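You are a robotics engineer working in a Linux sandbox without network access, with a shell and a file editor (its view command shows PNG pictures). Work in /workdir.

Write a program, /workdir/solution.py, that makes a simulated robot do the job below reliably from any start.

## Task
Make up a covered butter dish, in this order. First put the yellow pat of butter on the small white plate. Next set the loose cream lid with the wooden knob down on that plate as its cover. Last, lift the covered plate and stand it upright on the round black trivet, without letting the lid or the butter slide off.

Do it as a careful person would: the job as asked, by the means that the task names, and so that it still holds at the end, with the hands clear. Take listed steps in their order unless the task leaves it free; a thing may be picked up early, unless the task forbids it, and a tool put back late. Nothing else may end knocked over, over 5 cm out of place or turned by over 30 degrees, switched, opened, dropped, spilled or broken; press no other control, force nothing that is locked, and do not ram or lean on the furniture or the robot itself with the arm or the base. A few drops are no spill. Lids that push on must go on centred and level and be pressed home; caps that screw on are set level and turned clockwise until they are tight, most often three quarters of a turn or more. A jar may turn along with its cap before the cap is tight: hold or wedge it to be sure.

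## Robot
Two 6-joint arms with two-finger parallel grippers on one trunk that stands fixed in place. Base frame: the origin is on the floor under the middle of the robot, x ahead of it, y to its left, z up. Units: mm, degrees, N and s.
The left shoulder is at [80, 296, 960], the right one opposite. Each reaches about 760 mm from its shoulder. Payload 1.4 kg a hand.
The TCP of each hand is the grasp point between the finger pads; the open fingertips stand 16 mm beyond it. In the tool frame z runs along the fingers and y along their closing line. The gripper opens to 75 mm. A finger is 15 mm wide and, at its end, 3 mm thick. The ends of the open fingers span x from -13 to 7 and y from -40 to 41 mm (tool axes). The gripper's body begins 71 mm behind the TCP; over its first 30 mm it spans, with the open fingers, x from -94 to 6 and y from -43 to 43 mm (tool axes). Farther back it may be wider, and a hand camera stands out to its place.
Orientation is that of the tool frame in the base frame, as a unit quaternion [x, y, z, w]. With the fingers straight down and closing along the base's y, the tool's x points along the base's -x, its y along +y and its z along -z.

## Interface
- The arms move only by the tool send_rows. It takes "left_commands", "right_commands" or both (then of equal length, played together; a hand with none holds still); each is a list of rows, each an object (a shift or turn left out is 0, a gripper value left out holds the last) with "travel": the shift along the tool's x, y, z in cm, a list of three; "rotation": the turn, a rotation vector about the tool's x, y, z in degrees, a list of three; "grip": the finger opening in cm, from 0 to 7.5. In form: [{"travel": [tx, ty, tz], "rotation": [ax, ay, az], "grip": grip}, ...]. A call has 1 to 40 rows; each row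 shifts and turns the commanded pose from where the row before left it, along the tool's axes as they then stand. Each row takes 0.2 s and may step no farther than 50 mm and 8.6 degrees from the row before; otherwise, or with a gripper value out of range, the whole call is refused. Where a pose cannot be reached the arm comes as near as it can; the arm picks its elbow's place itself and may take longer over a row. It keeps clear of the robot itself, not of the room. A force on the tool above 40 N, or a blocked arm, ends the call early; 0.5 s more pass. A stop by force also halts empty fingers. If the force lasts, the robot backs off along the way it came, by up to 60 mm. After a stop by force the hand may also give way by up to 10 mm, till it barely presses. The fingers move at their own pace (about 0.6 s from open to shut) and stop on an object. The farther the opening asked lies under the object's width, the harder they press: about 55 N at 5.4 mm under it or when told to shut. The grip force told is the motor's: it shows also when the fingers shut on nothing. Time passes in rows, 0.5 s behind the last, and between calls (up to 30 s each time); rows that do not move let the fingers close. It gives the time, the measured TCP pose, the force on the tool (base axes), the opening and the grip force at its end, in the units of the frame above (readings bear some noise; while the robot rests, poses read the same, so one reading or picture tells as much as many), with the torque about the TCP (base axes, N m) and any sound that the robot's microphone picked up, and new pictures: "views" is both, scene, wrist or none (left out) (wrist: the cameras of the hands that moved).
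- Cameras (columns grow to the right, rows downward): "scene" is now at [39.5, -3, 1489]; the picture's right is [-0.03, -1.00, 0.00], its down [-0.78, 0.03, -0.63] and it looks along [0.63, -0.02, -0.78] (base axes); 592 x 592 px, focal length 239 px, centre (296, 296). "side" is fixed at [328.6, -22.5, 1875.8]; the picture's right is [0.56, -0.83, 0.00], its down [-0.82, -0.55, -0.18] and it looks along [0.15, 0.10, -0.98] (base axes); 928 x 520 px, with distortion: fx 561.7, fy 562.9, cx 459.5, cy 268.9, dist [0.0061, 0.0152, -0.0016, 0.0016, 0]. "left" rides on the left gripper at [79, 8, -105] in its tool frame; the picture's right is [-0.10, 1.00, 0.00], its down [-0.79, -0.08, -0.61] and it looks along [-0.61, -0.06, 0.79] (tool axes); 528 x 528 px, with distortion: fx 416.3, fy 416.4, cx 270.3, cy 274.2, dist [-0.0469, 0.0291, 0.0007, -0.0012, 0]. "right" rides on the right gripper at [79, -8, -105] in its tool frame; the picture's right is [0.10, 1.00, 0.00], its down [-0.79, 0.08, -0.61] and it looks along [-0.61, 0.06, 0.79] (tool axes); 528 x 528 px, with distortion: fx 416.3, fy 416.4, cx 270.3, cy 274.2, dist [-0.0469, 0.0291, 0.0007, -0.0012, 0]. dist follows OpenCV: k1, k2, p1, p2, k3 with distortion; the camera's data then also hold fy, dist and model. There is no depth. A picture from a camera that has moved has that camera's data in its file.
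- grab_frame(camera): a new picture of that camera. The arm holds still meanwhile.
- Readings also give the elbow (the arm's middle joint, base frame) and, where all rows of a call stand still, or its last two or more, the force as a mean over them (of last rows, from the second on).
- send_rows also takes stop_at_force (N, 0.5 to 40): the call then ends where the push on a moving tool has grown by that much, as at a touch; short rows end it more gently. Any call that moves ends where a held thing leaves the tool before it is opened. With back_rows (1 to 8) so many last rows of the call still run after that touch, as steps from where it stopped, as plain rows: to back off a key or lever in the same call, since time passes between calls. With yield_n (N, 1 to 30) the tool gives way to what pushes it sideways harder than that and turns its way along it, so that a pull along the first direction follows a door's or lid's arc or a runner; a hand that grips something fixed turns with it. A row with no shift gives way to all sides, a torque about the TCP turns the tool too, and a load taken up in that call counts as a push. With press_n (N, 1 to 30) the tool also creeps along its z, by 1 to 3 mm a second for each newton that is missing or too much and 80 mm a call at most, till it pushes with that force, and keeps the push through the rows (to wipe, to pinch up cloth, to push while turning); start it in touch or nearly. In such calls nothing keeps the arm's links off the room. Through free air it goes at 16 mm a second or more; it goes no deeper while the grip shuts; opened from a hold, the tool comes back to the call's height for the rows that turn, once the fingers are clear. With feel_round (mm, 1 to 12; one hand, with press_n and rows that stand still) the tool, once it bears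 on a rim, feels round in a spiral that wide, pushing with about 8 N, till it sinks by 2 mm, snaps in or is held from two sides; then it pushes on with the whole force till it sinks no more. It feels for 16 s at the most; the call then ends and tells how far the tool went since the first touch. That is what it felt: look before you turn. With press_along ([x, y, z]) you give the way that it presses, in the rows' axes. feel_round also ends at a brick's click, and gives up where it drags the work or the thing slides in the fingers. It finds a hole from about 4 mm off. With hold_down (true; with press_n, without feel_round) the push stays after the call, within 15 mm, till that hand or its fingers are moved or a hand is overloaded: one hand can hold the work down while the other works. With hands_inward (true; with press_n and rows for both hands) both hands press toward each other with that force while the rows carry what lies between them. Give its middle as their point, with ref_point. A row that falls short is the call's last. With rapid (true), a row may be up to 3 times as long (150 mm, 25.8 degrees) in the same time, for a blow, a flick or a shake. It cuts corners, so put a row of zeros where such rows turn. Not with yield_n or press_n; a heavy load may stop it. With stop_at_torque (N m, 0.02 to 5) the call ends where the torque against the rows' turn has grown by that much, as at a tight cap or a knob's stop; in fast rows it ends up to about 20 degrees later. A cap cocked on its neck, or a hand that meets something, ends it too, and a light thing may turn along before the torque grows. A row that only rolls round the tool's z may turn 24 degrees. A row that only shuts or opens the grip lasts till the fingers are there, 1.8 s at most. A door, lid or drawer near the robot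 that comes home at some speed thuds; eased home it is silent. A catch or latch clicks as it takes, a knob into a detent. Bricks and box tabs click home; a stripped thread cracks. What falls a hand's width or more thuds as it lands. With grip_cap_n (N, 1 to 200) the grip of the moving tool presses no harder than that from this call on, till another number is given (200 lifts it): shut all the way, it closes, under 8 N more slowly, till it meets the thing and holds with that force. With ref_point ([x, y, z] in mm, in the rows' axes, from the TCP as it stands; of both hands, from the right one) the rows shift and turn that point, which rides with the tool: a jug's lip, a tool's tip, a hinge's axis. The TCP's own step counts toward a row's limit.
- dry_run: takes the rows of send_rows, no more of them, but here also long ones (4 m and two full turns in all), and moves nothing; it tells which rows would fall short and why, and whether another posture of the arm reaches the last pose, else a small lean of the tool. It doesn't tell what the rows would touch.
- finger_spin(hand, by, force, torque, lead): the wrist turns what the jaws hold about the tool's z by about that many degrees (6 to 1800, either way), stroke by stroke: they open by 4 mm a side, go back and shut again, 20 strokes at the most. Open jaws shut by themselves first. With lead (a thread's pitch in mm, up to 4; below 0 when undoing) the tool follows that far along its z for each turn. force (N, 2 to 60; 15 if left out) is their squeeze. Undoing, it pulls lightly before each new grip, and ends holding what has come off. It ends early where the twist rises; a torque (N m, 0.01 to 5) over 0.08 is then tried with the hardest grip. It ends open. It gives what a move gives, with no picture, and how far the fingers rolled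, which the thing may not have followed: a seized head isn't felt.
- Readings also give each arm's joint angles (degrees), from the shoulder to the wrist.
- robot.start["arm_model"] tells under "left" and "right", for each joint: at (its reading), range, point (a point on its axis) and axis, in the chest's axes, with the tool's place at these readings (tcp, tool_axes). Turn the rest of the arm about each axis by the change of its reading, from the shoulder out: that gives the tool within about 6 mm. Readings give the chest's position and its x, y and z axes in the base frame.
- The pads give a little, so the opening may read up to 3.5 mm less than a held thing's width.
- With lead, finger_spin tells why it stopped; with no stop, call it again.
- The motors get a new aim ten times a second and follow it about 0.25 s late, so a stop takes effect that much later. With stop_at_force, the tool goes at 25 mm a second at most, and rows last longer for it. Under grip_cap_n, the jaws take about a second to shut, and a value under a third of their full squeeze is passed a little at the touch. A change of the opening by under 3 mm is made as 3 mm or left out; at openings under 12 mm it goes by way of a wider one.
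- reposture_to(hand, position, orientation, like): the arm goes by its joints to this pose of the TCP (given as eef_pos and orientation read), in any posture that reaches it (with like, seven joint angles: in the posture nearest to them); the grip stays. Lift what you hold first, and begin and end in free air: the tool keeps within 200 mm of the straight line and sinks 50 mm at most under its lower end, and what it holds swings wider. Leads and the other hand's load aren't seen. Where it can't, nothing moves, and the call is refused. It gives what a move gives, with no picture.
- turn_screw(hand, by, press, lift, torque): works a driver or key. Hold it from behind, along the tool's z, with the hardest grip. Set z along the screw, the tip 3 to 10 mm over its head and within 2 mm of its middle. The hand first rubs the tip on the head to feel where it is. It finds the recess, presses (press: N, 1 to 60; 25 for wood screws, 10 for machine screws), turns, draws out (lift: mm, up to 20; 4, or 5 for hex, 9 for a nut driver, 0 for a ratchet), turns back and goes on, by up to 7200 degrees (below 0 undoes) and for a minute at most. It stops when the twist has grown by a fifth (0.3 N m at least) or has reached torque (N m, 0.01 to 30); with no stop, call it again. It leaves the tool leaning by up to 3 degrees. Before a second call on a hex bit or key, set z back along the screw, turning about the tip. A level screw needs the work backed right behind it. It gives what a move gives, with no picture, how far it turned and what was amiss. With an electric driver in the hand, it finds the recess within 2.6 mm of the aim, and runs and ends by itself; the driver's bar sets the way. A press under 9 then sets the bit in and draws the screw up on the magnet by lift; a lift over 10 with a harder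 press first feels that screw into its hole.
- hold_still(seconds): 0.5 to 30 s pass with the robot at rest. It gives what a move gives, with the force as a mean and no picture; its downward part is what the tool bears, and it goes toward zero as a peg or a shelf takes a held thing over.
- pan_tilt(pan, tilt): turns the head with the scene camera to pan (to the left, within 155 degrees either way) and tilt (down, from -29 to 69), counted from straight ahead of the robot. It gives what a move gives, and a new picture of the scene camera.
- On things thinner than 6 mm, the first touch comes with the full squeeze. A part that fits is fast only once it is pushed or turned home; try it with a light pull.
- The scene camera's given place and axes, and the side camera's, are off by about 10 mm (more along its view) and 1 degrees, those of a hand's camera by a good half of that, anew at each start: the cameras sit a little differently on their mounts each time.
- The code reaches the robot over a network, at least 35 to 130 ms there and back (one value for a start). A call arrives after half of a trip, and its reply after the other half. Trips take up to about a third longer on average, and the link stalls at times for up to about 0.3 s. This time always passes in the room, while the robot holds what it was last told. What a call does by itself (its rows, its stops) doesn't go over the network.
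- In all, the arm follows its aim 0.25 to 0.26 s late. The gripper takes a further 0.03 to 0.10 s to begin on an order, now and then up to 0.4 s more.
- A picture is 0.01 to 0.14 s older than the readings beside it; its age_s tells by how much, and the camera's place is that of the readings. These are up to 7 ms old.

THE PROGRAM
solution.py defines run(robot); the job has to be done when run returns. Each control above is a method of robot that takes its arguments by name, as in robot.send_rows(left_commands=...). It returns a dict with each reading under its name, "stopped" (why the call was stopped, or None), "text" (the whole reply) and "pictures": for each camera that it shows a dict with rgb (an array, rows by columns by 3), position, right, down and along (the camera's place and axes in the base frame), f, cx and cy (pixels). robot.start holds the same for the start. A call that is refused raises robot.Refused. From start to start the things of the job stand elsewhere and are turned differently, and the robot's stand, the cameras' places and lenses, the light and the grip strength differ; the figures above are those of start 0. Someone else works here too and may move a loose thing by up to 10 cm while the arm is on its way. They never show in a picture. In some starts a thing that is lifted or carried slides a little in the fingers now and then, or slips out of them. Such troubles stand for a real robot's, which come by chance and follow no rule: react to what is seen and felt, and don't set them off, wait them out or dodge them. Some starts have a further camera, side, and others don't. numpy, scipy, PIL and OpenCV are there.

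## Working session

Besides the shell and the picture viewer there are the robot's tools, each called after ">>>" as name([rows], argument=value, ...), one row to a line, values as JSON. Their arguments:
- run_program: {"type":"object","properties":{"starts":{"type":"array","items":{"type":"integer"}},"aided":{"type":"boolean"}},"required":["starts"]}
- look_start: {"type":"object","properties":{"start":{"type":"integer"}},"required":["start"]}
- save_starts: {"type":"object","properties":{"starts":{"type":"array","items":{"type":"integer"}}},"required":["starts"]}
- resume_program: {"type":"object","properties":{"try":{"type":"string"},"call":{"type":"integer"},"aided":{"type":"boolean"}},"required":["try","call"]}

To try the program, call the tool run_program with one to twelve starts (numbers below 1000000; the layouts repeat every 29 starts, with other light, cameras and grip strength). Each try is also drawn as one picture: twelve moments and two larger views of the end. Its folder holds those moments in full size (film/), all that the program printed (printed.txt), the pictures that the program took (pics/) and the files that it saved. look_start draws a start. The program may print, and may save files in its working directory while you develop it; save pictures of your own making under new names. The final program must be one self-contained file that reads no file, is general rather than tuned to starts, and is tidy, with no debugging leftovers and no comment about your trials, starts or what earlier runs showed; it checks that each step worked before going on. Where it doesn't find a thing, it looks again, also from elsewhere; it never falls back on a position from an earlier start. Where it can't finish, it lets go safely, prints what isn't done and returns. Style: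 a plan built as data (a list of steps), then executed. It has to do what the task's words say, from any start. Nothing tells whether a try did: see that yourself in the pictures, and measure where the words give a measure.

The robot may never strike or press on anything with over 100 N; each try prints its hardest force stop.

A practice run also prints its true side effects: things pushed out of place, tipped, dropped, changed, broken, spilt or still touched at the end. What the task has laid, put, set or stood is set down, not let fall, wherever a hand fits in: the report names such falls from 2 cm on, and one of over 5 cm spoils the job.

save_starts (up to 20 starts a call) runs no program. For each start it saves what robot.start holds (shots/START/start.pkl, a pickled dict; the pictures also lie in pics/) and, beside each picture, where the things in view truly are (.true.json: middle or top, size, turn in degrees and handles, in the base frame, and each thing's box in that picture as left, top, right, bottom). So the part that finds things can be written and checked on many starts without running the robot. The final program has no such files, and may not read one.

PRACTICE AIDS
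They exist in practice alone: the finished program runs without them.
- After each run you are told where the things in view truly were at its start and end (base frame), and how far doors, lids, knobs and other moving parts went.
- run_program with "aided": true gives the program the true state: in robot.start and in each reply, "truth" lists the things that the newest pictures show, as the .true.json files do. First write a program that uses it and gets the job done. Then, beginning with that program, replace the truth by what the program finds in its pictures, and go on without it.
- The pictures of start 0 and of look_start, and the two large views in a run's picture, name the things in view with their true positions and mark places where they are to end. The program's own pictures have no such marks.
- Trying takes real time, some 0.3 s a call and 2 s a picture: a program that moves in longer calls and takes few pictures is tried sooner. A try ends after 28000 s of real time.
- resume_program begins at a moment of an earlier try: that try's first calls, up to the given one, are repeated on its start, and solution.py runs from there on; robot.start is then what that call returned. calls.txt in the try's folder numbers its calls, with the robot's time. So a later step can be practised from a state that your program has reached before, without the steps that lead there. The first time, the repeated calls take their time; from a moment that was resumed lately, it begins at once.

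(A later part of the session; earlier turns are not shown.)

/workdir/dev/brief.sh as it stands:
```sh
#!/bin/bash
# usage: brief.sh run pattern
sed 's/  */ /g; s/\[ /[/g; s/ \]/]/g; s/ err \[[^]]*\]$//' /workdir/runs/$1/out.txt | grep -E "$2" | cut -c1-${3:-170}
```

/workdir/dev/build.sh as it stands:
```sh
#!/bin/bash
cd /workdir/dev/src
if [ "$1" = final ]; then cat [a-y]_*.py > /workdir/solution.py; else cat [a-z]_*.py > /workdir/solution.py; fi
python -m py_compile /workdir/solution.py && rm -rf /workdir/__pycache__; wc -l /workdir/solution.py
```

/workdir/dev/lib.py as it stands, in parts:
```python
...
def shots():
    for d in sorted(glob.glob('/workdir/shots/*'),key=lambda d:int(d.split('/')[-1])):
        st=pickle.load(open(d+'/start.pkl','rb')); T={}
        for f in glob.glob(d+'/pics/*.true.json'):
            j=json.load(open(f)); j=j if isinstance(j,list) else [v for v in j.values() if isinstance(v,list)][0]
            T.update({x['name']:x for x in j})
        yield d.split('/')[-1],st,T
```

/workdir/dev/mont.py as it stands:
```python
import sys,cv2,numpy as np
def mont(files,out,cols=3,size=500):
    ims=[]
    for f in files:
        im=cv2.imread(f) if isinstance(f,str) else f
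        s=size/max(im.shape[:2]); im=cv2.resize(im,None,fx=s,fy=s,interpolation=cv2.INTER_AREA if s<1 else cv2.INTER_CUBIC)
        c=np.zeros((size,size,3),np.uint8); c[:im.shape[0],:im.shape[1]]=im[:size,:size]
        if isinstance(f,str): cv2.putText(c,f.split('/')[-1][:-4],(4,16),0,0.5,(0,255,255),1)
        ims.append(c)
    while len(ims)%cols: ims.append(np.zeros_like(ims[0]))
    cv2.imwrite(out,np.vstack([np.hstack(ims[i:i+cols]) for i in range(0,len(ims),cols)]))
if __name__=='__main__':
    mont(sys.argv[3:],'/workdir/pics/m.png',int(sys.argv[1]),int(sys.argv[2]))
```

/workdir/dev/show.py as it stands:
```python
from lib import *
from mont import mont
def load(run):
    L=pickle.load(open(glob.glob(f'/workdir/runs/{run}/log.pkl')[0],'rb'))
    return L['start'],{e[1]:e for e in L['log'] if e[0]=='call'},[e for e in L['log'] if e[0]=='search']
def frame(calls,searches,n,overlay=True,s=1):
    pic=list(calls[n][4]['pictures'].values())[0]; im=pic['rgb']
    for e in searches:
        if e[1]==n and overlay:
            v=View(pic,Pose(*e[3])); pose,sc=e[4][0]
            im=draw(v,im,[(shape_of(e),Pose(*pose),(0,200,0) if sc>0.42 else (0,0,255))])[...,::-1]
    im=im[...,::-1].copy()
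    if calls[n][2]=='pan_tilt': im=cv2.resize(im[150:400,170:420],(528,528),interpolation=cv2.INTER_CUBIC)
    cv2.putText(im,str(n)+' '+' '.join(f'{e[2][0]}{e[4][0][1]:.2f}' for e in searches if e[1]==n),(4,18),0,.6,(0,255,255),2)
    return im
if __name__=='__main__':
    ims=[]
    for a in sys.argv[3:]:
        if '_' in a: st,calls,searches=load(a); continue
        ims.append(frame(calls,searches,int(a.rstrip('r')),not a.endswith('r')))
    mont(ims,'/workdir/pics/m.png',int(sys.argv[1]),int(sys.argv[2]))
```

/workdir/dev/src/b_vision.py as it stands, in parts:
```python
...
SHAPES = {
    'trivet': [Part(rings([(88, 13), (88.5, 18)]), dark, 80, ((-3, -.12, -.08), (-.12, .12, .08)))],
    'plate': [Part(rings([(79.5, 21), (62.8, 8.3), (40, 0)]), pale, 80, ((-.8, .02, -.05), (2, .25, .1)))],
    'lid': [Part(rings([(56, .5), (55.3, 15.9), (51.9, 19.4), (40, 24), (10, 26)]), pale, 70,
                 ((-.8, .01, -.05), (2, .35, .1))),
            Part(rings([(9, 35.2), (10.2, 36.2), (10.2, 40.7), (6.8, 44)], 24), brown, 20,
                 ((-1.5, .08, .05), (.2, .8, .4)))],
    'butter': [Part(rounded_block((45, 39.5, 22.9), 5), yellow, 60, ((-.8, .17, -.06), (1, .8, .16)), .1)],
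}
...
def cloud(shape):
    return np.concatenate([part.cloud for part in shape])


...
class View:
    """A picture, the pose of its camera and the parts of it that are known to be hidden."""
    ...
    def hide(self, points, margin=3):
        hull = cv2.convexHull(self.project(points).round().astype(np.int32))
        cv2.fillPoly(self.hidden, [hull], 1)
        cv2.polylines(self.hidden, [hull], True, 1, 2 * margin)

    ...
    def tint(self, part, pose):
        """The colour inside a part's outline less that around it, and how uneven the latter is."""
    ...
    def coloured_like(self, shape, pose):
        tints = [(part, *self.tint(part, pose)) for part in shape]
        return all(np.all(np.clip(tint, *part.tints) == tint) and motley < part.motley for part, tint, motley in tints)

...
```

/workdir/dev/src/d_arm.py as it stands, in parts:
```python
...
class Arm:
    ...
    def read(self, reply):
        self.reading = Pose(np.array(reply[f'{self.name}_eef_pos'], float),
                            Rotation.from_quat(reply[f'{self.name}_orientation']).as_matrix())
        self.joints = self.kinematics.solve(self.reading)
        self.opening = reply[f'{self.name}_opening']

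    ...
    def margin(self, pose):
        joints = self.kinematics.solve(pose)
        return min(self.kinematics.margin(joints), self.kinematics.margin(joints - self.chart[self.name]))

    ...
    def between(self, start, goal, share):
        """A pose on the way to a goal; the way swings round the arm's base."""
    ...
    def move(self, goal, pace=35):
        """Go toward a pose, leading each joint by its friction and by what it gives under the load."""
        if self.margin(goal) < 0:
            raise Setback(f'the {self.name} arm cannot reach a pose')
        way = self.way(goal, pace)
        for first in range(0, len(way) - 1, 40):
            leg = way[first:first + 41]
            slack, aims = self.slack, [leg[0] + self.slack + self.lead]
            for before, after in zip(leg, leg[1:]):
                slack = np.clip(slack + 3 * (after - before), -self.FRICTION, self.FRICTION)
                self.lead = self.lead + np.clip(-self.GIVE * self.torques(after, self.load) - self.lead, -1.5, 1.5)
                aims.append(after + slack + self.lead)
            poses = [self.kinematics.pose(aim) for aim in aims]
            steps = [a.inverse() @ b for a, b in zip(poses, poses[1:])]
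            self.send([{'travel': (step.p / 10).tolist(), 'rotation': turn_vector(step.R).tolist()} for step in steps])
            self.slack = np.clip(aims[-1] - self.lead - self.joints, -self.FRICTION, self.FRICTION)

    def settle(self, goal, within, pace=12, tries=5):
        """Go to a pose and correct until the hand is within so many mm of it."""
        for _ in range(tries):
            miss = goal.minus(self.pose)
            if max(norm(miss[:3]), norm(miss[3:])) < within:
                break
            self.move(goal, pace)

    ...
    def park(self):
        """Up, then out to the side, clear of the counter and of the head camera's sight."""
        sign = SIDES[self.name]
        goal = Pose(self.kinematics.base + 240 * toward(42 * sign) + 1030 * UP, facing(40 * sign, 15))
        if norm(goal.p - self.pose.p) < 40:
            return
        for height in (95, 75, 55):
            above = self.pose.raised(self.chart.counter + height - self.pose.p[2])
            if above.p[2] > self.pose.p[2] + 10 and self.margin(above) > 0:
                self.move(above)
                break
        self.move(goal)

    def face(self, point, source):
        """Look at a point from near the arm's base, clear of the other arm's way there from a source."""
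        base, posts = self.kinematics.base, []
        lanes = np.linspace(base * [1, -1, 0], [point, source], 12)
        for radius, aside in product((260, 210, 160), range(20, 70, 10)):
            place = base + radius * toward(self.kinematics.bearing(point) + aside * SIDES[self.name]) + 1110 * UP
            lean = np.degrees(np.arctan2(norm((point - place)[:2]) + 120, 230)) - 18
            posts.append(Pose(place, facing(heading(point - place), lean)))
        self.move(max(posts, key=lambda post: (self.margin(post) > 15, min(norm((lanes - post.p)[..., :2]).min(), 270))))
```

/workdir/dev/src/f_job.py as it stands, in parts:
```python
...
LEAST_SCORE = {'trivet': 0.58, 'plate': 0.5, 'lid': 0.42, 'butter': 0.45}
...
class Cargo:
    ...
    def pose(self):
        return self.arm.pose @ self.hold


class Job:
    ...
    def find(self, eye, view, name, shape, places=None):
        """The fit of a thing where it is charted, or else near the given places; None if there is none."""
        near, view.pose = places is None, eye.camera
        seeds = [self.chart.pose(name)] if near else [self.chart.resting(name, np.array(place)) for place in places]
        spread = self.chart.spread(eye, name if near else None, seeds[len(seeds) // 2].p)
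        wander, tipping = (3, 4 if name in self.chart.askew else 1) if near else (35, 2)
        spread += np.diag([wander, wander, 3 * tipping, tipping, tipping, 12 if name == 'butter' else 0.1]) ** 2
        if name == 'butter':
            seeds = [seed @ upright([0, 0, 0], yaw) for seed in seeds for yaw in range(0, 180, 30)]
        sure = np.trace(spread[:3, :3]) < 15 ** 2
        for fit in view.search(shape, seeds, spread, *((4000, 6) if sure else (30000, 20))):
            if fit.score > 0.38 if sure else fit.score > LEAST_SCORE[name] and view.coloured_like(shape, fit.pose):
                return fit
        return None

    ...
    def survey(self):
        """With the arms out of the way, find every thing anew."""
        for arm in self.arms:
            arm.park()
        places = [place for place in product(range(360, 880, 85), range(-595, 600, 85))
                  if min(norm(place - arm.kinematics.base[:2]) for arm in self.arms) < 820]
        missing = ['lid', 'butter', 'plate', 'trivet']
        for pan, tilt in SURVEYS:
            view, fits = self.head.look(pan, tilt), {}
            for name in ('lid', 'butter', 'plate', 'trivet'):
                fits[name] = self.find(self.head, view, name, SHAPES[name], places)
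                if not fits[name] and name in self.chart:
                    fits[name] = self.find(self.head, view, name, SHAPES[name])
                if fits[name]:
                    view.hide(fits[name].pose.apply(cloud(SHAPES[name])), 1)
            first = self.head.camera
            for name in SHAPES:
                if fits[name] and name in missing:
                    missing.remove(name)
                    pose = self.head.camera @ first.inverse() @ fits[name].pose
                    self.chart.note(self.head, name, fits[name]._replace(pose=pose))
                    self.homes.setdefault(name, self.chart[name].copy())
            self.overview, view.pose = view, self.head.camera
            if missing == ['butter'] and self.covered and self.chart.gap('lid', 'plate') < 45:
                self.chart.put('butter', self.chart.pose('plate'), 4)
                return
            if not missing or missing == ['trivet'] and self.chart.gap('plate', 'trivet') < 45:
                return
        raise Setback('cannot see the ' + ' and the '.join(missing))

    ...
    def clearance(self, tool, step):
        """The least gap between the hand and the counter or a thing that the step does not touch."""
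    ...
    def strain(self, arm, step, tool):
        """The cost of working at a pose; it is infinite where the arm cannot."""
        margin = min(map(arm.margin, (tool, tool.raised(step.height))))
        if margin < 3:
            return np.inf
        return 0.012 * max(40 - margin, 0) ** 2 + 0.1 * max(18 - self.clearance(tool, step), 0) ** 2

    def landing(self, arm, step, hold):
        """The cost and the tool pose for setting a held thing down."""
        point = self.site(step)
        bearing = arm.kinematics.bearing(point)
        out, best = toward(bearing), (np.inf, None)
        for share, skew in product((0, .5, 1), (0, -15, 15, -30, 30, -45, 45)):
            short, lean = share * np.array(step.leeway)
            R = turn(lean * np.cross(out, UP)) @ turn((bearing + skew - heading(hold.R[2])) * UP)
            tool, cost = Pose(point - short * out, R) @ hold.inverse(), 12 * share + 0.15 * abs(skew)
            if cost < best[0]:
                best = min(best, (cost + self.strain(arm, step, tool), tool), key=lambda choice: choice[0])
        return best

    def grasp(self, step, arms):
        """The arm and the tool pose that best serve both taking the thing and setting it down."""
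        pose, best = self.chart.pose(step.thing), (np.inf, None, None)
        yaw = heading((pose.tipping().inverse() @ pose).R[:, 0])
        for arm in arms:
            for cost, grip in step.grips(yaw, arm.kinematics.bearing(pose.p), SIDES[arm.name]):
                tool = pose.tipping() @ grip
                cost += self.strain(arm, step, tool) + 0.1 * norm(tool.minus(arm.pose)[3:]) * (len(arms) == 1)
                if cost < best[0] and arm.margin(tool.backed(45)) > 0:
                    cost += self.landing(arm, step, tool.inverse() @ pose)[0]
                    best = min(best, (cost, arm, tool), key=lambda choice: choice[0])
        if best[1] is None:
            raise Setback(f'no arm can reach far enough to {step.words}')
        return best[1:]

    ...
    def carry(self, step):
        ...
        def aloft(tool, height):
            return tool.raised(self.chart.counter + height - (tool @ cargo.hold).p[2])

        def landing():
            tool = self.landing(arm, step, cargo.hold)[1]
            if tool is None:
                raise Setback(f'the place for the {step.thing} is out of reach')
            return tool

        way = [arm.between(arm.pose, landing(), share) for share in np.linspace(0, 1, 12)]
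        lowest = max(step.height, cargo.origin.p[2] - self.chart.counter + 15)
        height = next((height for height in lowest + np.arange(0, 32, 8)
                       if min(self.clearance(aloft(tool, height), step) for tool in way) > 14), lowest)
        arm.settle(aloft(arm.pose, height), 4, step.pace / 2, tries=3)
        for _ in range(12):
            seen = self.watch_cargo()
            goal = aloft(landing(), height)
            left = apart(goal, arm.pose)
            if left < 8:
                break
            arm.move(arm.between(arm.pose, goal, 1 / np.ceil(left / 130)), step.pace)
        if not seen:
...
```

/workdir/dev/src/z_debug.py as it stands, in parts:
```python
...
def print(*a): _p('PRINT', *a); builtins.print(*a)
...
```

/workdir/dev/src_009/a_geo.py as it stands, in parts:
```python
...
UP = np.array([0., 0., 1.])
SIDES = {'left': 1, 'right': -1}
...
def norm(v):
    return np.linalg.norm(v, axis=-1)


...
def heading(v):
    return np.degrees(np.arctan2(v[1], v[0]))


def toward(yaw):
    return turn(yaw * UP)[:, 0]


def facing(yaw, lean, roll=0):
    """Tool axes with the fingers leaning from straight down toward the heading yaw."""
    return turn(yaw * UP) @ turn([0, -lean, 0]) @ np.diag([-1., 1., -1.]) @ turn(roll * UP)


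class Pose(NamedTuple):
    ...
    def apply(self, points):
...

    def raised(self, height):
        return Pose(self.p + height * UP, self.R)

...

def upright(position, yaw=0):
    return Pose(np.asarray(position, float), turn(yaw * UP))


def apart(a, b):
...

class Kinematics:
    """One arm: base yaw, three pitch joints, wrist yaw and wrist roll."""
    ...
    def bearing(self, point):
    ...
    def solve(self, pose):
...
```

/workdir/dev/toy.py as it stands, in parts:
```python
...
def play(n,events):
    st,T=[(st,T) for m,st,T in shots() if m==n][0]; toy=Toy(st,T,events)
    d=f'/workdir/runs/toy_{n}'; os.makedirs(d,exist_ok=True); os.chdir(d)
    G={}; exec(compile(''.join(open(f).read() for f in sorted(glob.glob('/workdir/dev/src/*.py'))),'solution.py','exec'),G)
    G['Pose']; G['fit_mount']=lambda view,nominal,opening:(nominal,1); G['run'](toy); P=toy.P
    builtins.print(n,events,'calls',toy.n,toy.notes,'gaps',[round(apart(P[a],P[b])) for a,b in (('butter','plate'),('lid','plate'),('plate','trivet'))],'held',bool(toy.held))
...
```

```bash
cd /workdir/dev; cat > toys.txt <<'EOF'
1 move_butter=(60,-60,200)
2 move_plate=(50,70,200)
3 move_lid=(-60,60,150)
4 move_trivet=(-40,80,250)
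6 slip_butter=60
7 slip_lid=90
8 slip_plate=120
9 slip_plate=230
10 slip_lid=150
11 slide_butter=50 slide_lid=50 slide_plate=50
12 move_trivet=(30,-70,90)
13 move_plate=(40,-50,60)
EOF
time xargs -P2 -L1 python toy.py < toys.txt 2>&1 | cut -c1-260
```

```text
Setback: the place for the butter is out of reach
Setback: the left arm cannot reach a pose
Setback: the left arm cannot reach a pose
Setback: the left arm cannot reach a pose
Setback: the left arm cannot reach a pose
Setback: the left arm cannot reach a pose
Setback: the left arm cannot reach a pose
Setback: the left arm cannot reach a pose
Setback: the left arm cannot reach a pose
Setback: the left arm cannot reach a pose
Setback: the left arm cannot reach a pose
Setback: the left arm cannot reach a pose
Setback: the left arm cannot reach a pose
Not done: put the butter on the plate; cover the plate with the lid; stand the covered plate on the trivet
2 {'move_plate': (50, 70, 200)} calls 116 ['moved plate', 'butter fell -3', 'lid fell -3'] gaps [332, 204, 320] held True
The covered dish is on the trivet.
1 {'move_butter': (60, -60, 200)} calls 129 ['moved butter', 'butter fell -2', 'lid fell -3', 'plate fell -15'] gaps [0, 3, 6] held False
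The covered dish is on the trivet.
3 {'move_lid': (-60, 60, 150)} calls 129 ['butter fell -3', 'moved lid', 'lid fell -3', 'plate fell -5'] gaps [1, 2, 2] held False
Setback: the right arm was stopped: left the tool
The covered dish is on the trivet.
6 {'slip_butter': 60} calls 148 ['butter fell 35', 'butter fell -2', 'lid fell -3', 'plate fell -15'] gaps [0, 2, 7] held False
Not done: put the butter on the plate; stand the covered plate on the trivet
4 {'move_trivet': (-40, 80, 250)} calls 433 ['butter fell -1', 'lid fell -3', 'moved trivet', 'plate fell -4', 'plate fell -1', 'lid fell -4', 'lid fell -3', 'plate fell -4', 'plate fell -1', 'lid fell -4', 'lid fell -3', 'plate fell -4', 'plate fell -1'] gaps
Setback: the right arm cannot reach a pose
Setback: the right arm cannot reach a pose
Setback: the right arm cannot reach a pose
Setback: the right arm cannot reach a pose
Setback: the right arm cannot reach a pose
Setback: the right arm cannot reach a pose
Setback: the right arm cannot reach a pose
Setback: the right arm cannot reach a pose
Setback: the right arm cannot reach a pose
Setback: the right arm cannot reach a pose
Setback: the right arm cannot reach a pose
Not done: cover the plate with the lid; stand the covered plate on the trivet
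7 {'slip_lid': 90} calls 65 ['butter fell -2'] gaps [1, 223, 375] held False
Setback: the right arm was stopped: left the tool
The covered dish is on the trivet.
9 {'slip_plate': 230} calls 116 ['butter fell -2', 'lid fell -8', 'plate fell 11'] gaps [1, 5, 2] held False
Setback: the right arm was stopped: left the tool
Not done: put the butter on the plate
8 {'slip_plate': 120} calls 429 ['butter fell -2', 'lid fell -6', 'plate fell 37', 'plate fell -2', 'plate fell 1', 'lid fell -5', 'lid fell -6', 'plate fell -15', 'plate fell 1', 'lid fell -6', 'lid fell -6', 'plate fell -15'] gaps [0, 4, 7] held False
Setback: the right arm was stopped: left the tool
Not done: stand the covered plate on the trivet
10 {'slip_lid': 150} calls 433 ['butter fell -3', 'lid fell 31', 'lid fell -4', 'lid fell -5', 'plate fell -4', 'plate fell 0', 'lid fell -5', 'lid fell -4', 'plate fell -5', 'plate fell 0', 'lid fell -5', 'lid fell -4'] gaps [1, 4, 385] held False
The covered dish is on the trivet.
11 {'slide_butter': 50, 'slide_lid': 50, 'slide_plate': 50} calls 259 ['slid', 'butter fell -2', 'slid', 'lid fell -7', 'slid', 'plate fell -3', 'lid fell -6', 'lid fell -8', 'lid fell -7', 'lid fell -8'] gaps [0, 4, 2] held False
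The covered dish is on the trivet.
12 {'move_trivet': (30, -70, 90)} calls 124 ['butter fell -2', 'lid fell -3', 'plate fell -15'] gaps [0, 2, 7] held False
The covered dish is on the trivet.
13 {'move_plate': (40, -50, 60)} calls 199 ['moved plate', 'butter fell -2', 'lid fell -3', 'plate fell -4', 'lid fell -7', 'lid fell -8'] gaps [1, 4, 2] held False
real	3m17.314s
user	6m5.171s
sys	0m3.320s
```

```bash
cd /workdir/dev; ./brief.sh toy_2 '.' 150 | awk '/PRINT/{c++} c<3' | tail -22; echo ------; ./brief.sh toy_7 '.' 150 | awk '/PRINT/{c++} c<2' | tail -10; echo -----; ./brief.sh toy_4 '==|note butter|fit butter' 140 | sed -n '22,40p'
```

```text
92 grasp left [508.2 -118.1 929.6] lean 54 skew 44 m17 clear 2 cpu 0.0
93 grip (70,) 70.0 0 t 93
94 move l [466 -119 960] by [58 -34 -56] err [0.3 -0.9 0.6] 0.2 F [0. 0. 0.] w 70.0 m24
95 move l [472 -119 956] by [4 5 -5] err [-1. -0.6 -2.] 0.4 F [0. 0. 0.] w 70.0 m23
96 fit butter 6 0.92 [515. -121.2 908.6] tilt 0.1 
96 note butter 0.92 [515.2 -119.3 908.3] inn [0.6 -3.2 0.3] 0.1
97 move l [485 -120 947] by [12 8 -7] err [1.8 -0.3 1.7] 0.4 F [0. 0. 0.] w 70.0 m20
98 move l [491 -120 943] by [2 4 -6] err [2. -0.3 1.8] 0.4 F [0. 0. 0.] w 70.0 m19
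99 move l [491 -120 943] by [-2 0 -2] err [1.9 -0.3 1.6] 0.4 F [0. 0. 0.] w 70.0 m19
100 move l [491 -120 943] by [-2 0 -2] err [0.1 0.1 0.1] 0.0 F [0. 0. 0.] w 70.0 m19
101 fit butter 6 0.92 [515.8 -119.5 908.1] tilt 0.2 
101 note butter 0.92 [515.6 -119.7 908.3] inn [0.6 -0.2 -0.2] 0.2
102 move l [504 -120 934] by [9 9 -9] err [0.1 -0. 0.] 0.0 F [0. 0. 0.] w 70.0 m17
103 move l [509 -120 930] by [4 4 -4] err [0.1 -0. 0.] 0.0 F [0. 0. 0.] w 70.0 m15
104 fit butter 6 0.92 [515.9 -119.7 908.2] tilt 0.3 
104 note butter 0.92 [515.9 -120. 908.4] inn [0.3 -0. -0.1] 0.3
105 grip (0, 3.5) 38.0 0 t 105
105 == carry ['put the butter on the plate']
105 move l [510 -120 988] by [0 0 58] err [0. 0. -57.7] 0.0 F [0. 0. 0.] w 38.0 m-13
PRINT Setback: the left arm cannot reach a pose
106 == carry ['set the butter aside']
106 move l [510 -120 988] by [0 0 57] err [0. 0. -57.4] 0.0 F [0. 0. 0.] w 38.0 m-13
------
45 fit trivet 96 0.96 [792.2 -82.3 908.5] tilt 0.2 
45 note trivet 0.96 [789.6 -82. 910.6] inn [2.6 -0.4 -2.1] 0.2
45 note plate 0.92 [422.2 -68.1 910.6] inn [-2.3 0.5 4.1] 0.4
45 note lid 0.94 [484.3 143.1 910.6] inn [-4.2 -1.5 5.3] 0.7
45 note butter 0.86 [421.4 -68.3 916.6] inn [-2.2 0.6 3.8] 0.2
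45 grasp left [479.8 144.7 955.7] lean 35 skew 0 m69 clear 72 cpu 0.1
45 == take ['cover the plate with the lid']
45 grasp left [479.8 144.7 955.7] lean 35 skew 0 m69 clear 72 cpu 0.1
46 grip (75,) 75.0 0 t 46
46 move r [318 -333 1110] by [62 137 80] err [-62.3 -136.9 -80.1] 111.0 F [0. 0. 0.] w 75.0 m-61
-----
33 == release []
37 fit butter 6 0.91 [476.5 96.6 918.1] tilt 0.2 
37 note butter 0.91 [477.1 96.9 917.1] inn [-1.9 -1.3 0.7] 0.2
37 == survey []
40 fit butter 576 0.88 [474.2 97. 922.9] tilt 0.3 
40 note butter 0.88 [478.4 97.9 916.4] inn [-3.7 -0.3 5.9] 0.2
40 == take ['cover the plate with the lid']
57 == carry ['cover the plate with the lid']
71 == release []
75 == survey []
78 fit butter 576 0.48 COLOUR [23 9 1 5] [530.2 135.8 907.] tilt 0.1 
78 fit butter 6 0.00 [481.4 96.5 913.3] tilt 0.0 
78 == take ['stand the covered plate on the trivet']
95 == carry ['stand the covered plate on the trivet']
112 == release []
116 == survey []
119 fit butter 576 0.52 COLOUR [111 11 1 3] [701.8 220.7 907.4] tilt 0.2 
119 note butter 0.52 [676.4 192.6 931.6] inn [-53.3 -2.2 0.2] 0.1
119 == take ['set the plate aside']
```

```bash
cd /workdir/dev; for t in 11 13; do ./brief.sh toy_$t '==|note butter|ASKEW' 140 | awk '/aside/{c++} c<1' | tail -4; done; python - <<'EOF'
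from lib import *
st=[st for n,st,T in shots() if n=='7'][0]; K=Kinematics(st,'right'); print(K.limits.tolist())
point=np.array([422,-68,920.])
for radius,aside in product((260,210,160),(20,40,60)):
    place=K.base+radius*toward(K.bearing(point)-aside)+1110*UP
    lean=np.degrees(np.arctan2(norm((point-place)[:2])+120,230))-18
    q=K.solve(Pose(place,facing(heading(point-place),lean))); print(radius,aside,q.round(),round(K.margin(q)))
EOF
```

```text
99 == carry ['stand the covered plate on the trivet']
113 == release []
117 == survey []
120 note butter 0.55 [627.9 -77.6 932.4] inn [-44.7 33.6 1.] 0.0
104 == carry ['stand the covered plate on the trivet']
118 == release []
122 == survey []
125 note butter 0.58 [640.6 155.6 931.7] inn [-31.8 6.9 -21.7] 0.1
[[-148.0, 173.0], [-88.0, 118.0], [2.0, 175.0], [-88.0, 88.0], [2.0, 178.0], [-118.0, 118.0]]
260 20 [  1. -11.  87.  83.  60. -52.] 16
260 40 [-25.   2.  75. 106.  48. -95.] -54
260 60 [ -46.   15.   63.  126.   49. -125.] -115
210 20 [ -3. -24.  97.  81.  59. -46.] 20
210 40 [-30. -11.  88. 103.  47. -90.] -46
210 60 [ -51.    1.   79.  122.   48. -122.] -103
160 20 [-11. -36. 102.  86.  56. -47.] 5
160 40 [-40. -22.  95. 108.  45. -91.] -59
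160 60 [ -59.  -11.   90.  124.   48. -122.] -107
```

```bash
cd /workdir/dev; cat > ed.py <<'EOF'
def sub(path, old, new):
    path='/workdir/dev/src/'+path; s=open(path).read(); assert s.count(old)==1,(path,old,s.count(old)); open(path,'w').write(s.replace(old,new))
def span(path, a, b, new):
    path='/workdir/dev/src/'+path; s=open(path).read(); assert s.count(a)==1,(a,s.count(a)); i=s.index(a); j=s.index(b,i) if b else len(s); open(path,'w').write(s[:i]+new+s[j:])
G,V,C,A,P,J,D='a_geo.py b_vision.py c_chart.py d_arm.py e_plan.py f_job.py z_debug.py'.split()
EOF
python - <<'EOF'
from ed import *
span(A,"        for radius, aside in product((260",None,'''        for height, radius, aside in product((1110, 1060), (260, 210), range(10, 60, 10)):
            place = base + radius * toward(self.kinematics.bearing(point) + aside * SIDES[self.name]) + height * UP
            lean = np.degrees(np.arctan2(norm((point - place)[:2]) + 120, height - 880)) - 16
            post, room = Pose(place, facing(heading(point - place), lean)), norm((lanes - place)[..., :2]).min()
            posts.append((10 * max(15 - self.margin(post), 0) + max(280 - room, 0), post))
        self.move(cheapest(posts)[1])


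''')
sub(G,"def upright(","def cheapest(choices):\n    return min(choices, key=lambda choice: choice[0])\n\n\ndef upright(")
sub(J,"best = min(best, (cost + self.strain(arm, step, tool), tool), key=lambda choice: choice[0])","best = cheapest([best, (cost + self.strain(arm, step, tool), tool)])")
sub(J,"best = min(best, (cost, arm, tool), key=lambda choice: choice[0])","best = cheapest([best, (cost, arm, tool)])")
span(A,"        \"\"\"Go toward a pose, leading","        way = self.way(goal, pace)",'''        """Go toward a pose as far as the arm reaches, leading each joint by its friction and its load."""
        start = self.pose
        stops = (self.between(start, goal, share) for share in np.linspace(1, 0, 20, endpoint=False))
        goal = next((pose for pose in stops if self.margin(pose) > min(0, self.margin(start))), start)
''')
span(A,"        if norm(goal.p - self.pose.p) < 40:","    def face(",'''        if norm(goal.p - self.pose.p) > 40:
            rise = self.chart.counter + 95 - self.pose.p[2]
            if rise > 10:
                self.move(self.pose.raised(rise))
            self.move(goal)

''')
span(J,"            if fit.score > 0.38 if sure","                return fit",'''            plain = sure and fit.width > 80 and fit.score > 0.38
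            if plain or fit.score > LEAST_SCORE[name] and view.coloured_like(shape, fit.pose):
''')
span(J,"        way = [arm.between(arm.pose, landing()","        arm.settle(aloft(",'''        def free(tool):
            return self.clearance(tool, step) > 14 and arm.margin(tool) > 0

        way = [arm.between(arm.pose, landing(), share) for share in np.linspace(0, 1, 12)]
        heights = max(step.height, cargo.origin.p[2] - self.chart.counter + 15) + np.arange(0, 32, 8)
        height = next((height for height in heights if all(free(aloft(tool, height)) for tool in way)), heights[0])
''')
EOF
python u5.py | cut -c1-175 | awk '{print}' | sed 's/ [rl] [0-9>]* m[0-9,]* c[0-9]* eye//g; s/   */ /g' | paste - - ; time xargs -P2 -L1 python toy.py < toys.txt 2>&1 | cut -c1-260
```

```text
0 | m34 px277,130 d280 | m31 px260,136 d265 | m83 px258,145 d294 	1 | m46 px276,130 d270 | m35 px259,137 d279 | m86 px280,145 d272 
2 | m21 px279,142 d264 | m79 px260,139 d323 | m87 px258,144 d335 	3 | m21 px278,142 d266 | m75 px261,135 d260 | m88 px258,144 d297 
4 | m32 px277,128 d269 | m78 px260,138 d302 | m88 px258,145 d305 	5 | m80 px260,135 d288 | m80 px260,140 d333 | m89 px258,145 d346 
6 | m27 px278,143 d287 | m61 px260,135 d274 | m53 px280,144 d330 	7 | m48 px278,130 d282 | m19 px260,150 d262 | m88 px281,145 d291 
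8 | m82 px280,135 d359 | m75 px280,141 d261 | m88 px282,144 d350 	9 | m79 px278,133 d301 | m50 px260,138 d277 | m87 px280,144 d276 
10 | m79 px279,133 d317 | m27 px280,141 d274 | m90 px282,143 d327 	11 | m76 px278,128 d267 | m31 px261,134 d263 | m74 px260,144 d273 
12 | m26 px279,143 d288 | m58 px261,135 d259 | m57 px281,144 d331 	13 | m20 px278,141 d259 | m76 px260,136 d275 | m86 px258,145 d293 
14 | m64 px259,137 d220 | m84 px259,142 d402 | m89 px258,144 d365 	15 | m78 px279,133 d286 | m79 px260,140 d300 | m88 px282,145 d246 
16 | m23 px279,142 d279 | m75 px261,134 d260 | m86 px259,144 d293 	17 | m80 px279,133 d312 | m51 px261,136 d278 | m89 px282,143 d289 
18 | m24 px259,138 d277 | m83 px259,142 d384 | m89 px258,145 d368 	19 | m84 px279,136 d403 | m25 px280,141 d270 | m89 px281,143 d380 
The covered dish is on the trivet.
1 {'move_butter': (60, -60, 200)} calls 129 ['moved butter', 'butter fell -2', 'lid fell -3', 'plate fell -15'] gaps [0, 3, 6] held False
Setback: the place for the butter is out of reach
The covered dish is on the trivet.
2 {'move_plate': (50, 70, 200)} calls 210 ['moved plate', 'butter fell -3', 'lid fell -3', 'butter fell -3', 'lid fell -4', 'plate fell -15'] gaps [0, 3, 7] held False
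The covered dish is on the trivet.
3 {'move_lid': (-60, 60, 150)} calls 365 ['butter fell -3', 'moved lid', 'lid fell -3', 'plate fell -16', 'plate fell -0', 'plate fell -16', 'plate fell -1', 'plate fell -16', 'plate fell -1', 'plate fell -16'] gaps [1, 0, 7] held False
The covered dish is on the trivet.
4 {'move_trivet': (-40, 80, 250)} calls 338 ['butter fell -1', 'lid fell -3', 'moved trivet', 'plate fell -4', 'plate fell -1', 'plate fell -4', 'plate fell -1', 'plate fell -4', 'plate fell -1', 'plate fell -4'] gaps [1, 2, 2] held False
Setback: the right arm was stopped: left the tool
The covered dish is on the trivet.
6 {'slip_butter': 60} calls 148 ['butter fell 35', 'butter fell -2', 'lid fell -3', 'plate fell -15'] gaps [0, 2, 8] held False
Setback: the left arm was stopped: left the tool
The covered dish is on the trivet.
7 {'slip_lid': 90} calls 254 ['butter fell -2', 'lid fell 45', 'lid fell -7', 'lid fell -4', 'plate fell -4', 'plate fell -1', 'plate fell -16'] gaps [0, 3, 6] held False
Setback: the right arm was stopped: left the tool
The covered dish is on the trivet.
9 {'slip_plate': 230} calls 116 ['butter fell -2', 'lid fell -7', 'plate fell 9'] gaps [1, 4, 2] held False
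Setback: the right arm was stopped: left the tool
Not done: put the butter on the plate
8 {'slip_plate': 120} calls 431 ['butter fell -2', 'lid fell -6', 'plate fell 37', 'plate fell -2', 'plate fell 1', 'plate fell -15', 'plate fell 1', 'plate fell -15', 'plate fell 0', 'plate fell -15', 'plate fell 0', 'plate fell -15'] gaps [0, 3, 7] held Fals
The covered dish is on the trivet.
11 {'slide_butter': 50, 'slide_lid': 50, 'slide_plate': 50} calls 120 ['slid', 'butter fell -2', 'slid', 'lid fell -7', 'slid', 'plate fell -3'] gaps [0, 4, 2] held False
The covered dish is on the trivet.
12 {'move_trivet': (30, -70, 90)} calls 124 ['butter fell -2', 'lid fell -3', 'plate fell -15'] gaps [0, 2, 8] held False
Setback: the right arm was stopped: left the tool
Not done: stand the covered plate on the trivet
10 {'slip_lid': 150} calls 447 ['butter fell -3', 'lid fell 31', 'lid fell -4', 'lid fell -5', 'plate fell -4', 'plate fell 0', 'plate fell -15', 'plate fell 1', 'plate fell -15', 'plate fell 0', 'plate fell -15', 'plate fell 0'] gaps [1, 3, 386] held False
The covered dish is on the trivet.
13 {'move_plate': (40, -50, 60)} calls 200 ['moved plate', 'butter fell -3', 'lid fell -3', 'plate fell -4', 'lid fell -7', 'lid fell -8'] gaps [1, 4, 2] held False
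real	4m8.608s
user	7m15.228s
sys	0m3.496s
```

```bash
cd /workdir/dev; for t in 3 8 13; do ./brief.sh toy_$t '==|note |fit |ASKEW' 140 | awk '/aside/{c++} c<1' | tail -9; echo; done; ./brief.sh toy_2 '==|PRINT' | head -14
```

```text
128 == survey []
131 fit lid 96 0.70 [789.6 103.6 943.2] tilt 1.0 
131 fit butter 576 0.54 COLOUR [111 11 1 3] [762.4 66.2 931.8] tilt 0.2 
131 fit plate 96 0.94 [791. 103. 929.8] tilt 1.3 
131 fit trivet 96 0.95 [798.3 101.1 912.5] tilt 0.2 
131 note trivet 0.95 [805.4 101.5 908.7] inn [-8.1 -0.1 3.7] 0.2
131 note plate 0.94 [797.7 103.3 926.6] inn [-7.6 -0.7 3.8] 1.3
131 note lid 0.70 [796.7 103.9 939.6] inn [-10.5 -0.1 4.7] 1.0
131 note butter 0.47 [750.3 88.5 932.6] inn [-27.3 -11.8 -19.6] 0.2

148 == survey []
151 fit lid 96 0.73 [751.6 -131.4 941.1] tilt 0.8 
151 fit butter 576 0.54 [738.1 -162.7 910.5] tilt 0.1 
151 fit plate 96 0.94 [754.9 -130. 928.6] tilt 0.9 
151 fit trivet 96 0.95 [759.4 -128.6 911.4] tilt 0.3 
151 note trivet 0.95 [763.1 -128.7 909.3] inn [-4.4 -0.4 2.1] 0.3
151 note plate 0.94 [758.5 -129.8 927.3] inn [-4.6 -0.2 1.8] 0.9
151 note lid 0.73 [754.5 -131.3 940.3] inn [-6.2 0. 1.6] 0.8
151 note butter 0.54 [714.1 -157.1 933.3] inn [-24.3 -33. -21.8] 0.1

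122 == survey []
125 fit lid 96 0.71 [684. 155.2 942.] tilt 0.9 
125 fit butter 576 0.57 [663.4 162.5 909.3] tilt 0.1 
125 fit plate 96 0.94 [686.1 154.3 929.1] tilt 1.3 
125 fit trivet 96 0.95 [689.3 153.4 910.8] tilt 0.1 
125 note trivet 0.95 [694.2 153.8 907.7] inn [-5.7 -0.1 3.] 0.1
125 note plate 0.94 [691.7 154.8 925.7] inn [-6.3 -0.9 3.7] 1.3
125 note lid 0.71 [689.6 155.6 938.7] inn [-8.5 -0.3 3.9] 0.9
125 note butter 0.57 [640.7 157.1 931.7] inn [-31.6 7.3 -21.6] 0.1

0 == survey []
5 == take ['put the butter on the plate']
22 == carry ['put the butter on the plate']
PRINT Setback: the place for the butter is out of reach
35 == carry ['set the butter aside']
46 == release []
50 == survey []
53 == take ['set the lid aside']
67 == carry ['set the lid aside']
80 == release []
84 == survey []
86 == take ['put the butter on the plate']
105 == carry ['put the butter on the plate']
122 == release []
```

```bash
cd /workdir/dev; python - <<'EOF'
from ed import *
span(J,"            for name in ('lid', 'butter', 'plate', 'trivet'):\n                fits[name]","            first = self.head.camera",'''            for name in ('lid', 'plate', 'butter', 'trivet'):
                fit = fits[name] = (self.find(self.head, view, name, SHAPES[name], places)
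                                    or name in self.chart and self.find(self.head, view, name, SHAPES[name]))
                if fit and (name != 'plate' or fits['lid'] and apart(fit.pose, fits['lid'].pose) < 45):
                    view.hide(fit.pose.apply(cloud(SHAPES[name])), 1)
''')
EOF
python - <<'EOF'
from lib import *
from show import load
R={k:[] for k in SHAPES}
for run in ('009_start2','009_start5','009_start8'):
    st,calls,se=load(run)
    for e in se:
        c=calls[e[1]]
        if c[2]!='grab_frame' or e[4][0][1]<.45 or len(e[6])>6: continue
        pic=list(c[4]['pictures'].values())[0]; v=View(pic,Pose(*e[3])); v.hidden=np.unpackbits(e[5])[:v.hidden.size].reshape(v.hidden.shape)
        R[e[2]].append(np.r_[v.tint(SHAPES[e[2]][0],Pose(*e[4][0][0]))])
for k,v in R.items(): v=np.array(v); print(k,len(v),v.min(0),v.max(0))
EOF
```

```text
trivet 10 [-1.08  0.   -0.    0.01] [-0.29  0.03  0.02  0.02]
plate 54 [-0.68  0.02 -0.01  0.01] [0.6  0.14 0.04 0.25]
lid 281 [-0.25  0.06  0.    0.01] [0.43 0.17 0.06 0.29]
butter 28 [-0.61  0.29  0.06  0.01] [0.13 0.44 0.12 0.1 ]
```

```bash
cd /workdir/dev; python - <<'EOF'
from ed import *
sub(V,"((-.8, .17, -.06), (1, .8, .16)), .1)","((-.9, .22, -.06), (.8, .8, .16)), .12)")
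EOF
python toy.py 8 slip_plate=120 | cut -c1-200; ./build.sh
```

```text
Setback: the right arm was stopped: left the tool
The covered dish is on the trivet.
8 {'slip_plate': 120} calls 151 ['butter fell -2', 'lid fell -6', 'plate fell 37', 'plate fell -2'] gaps [0, 5, 4] held False
1218 /workdir/solution.py
```

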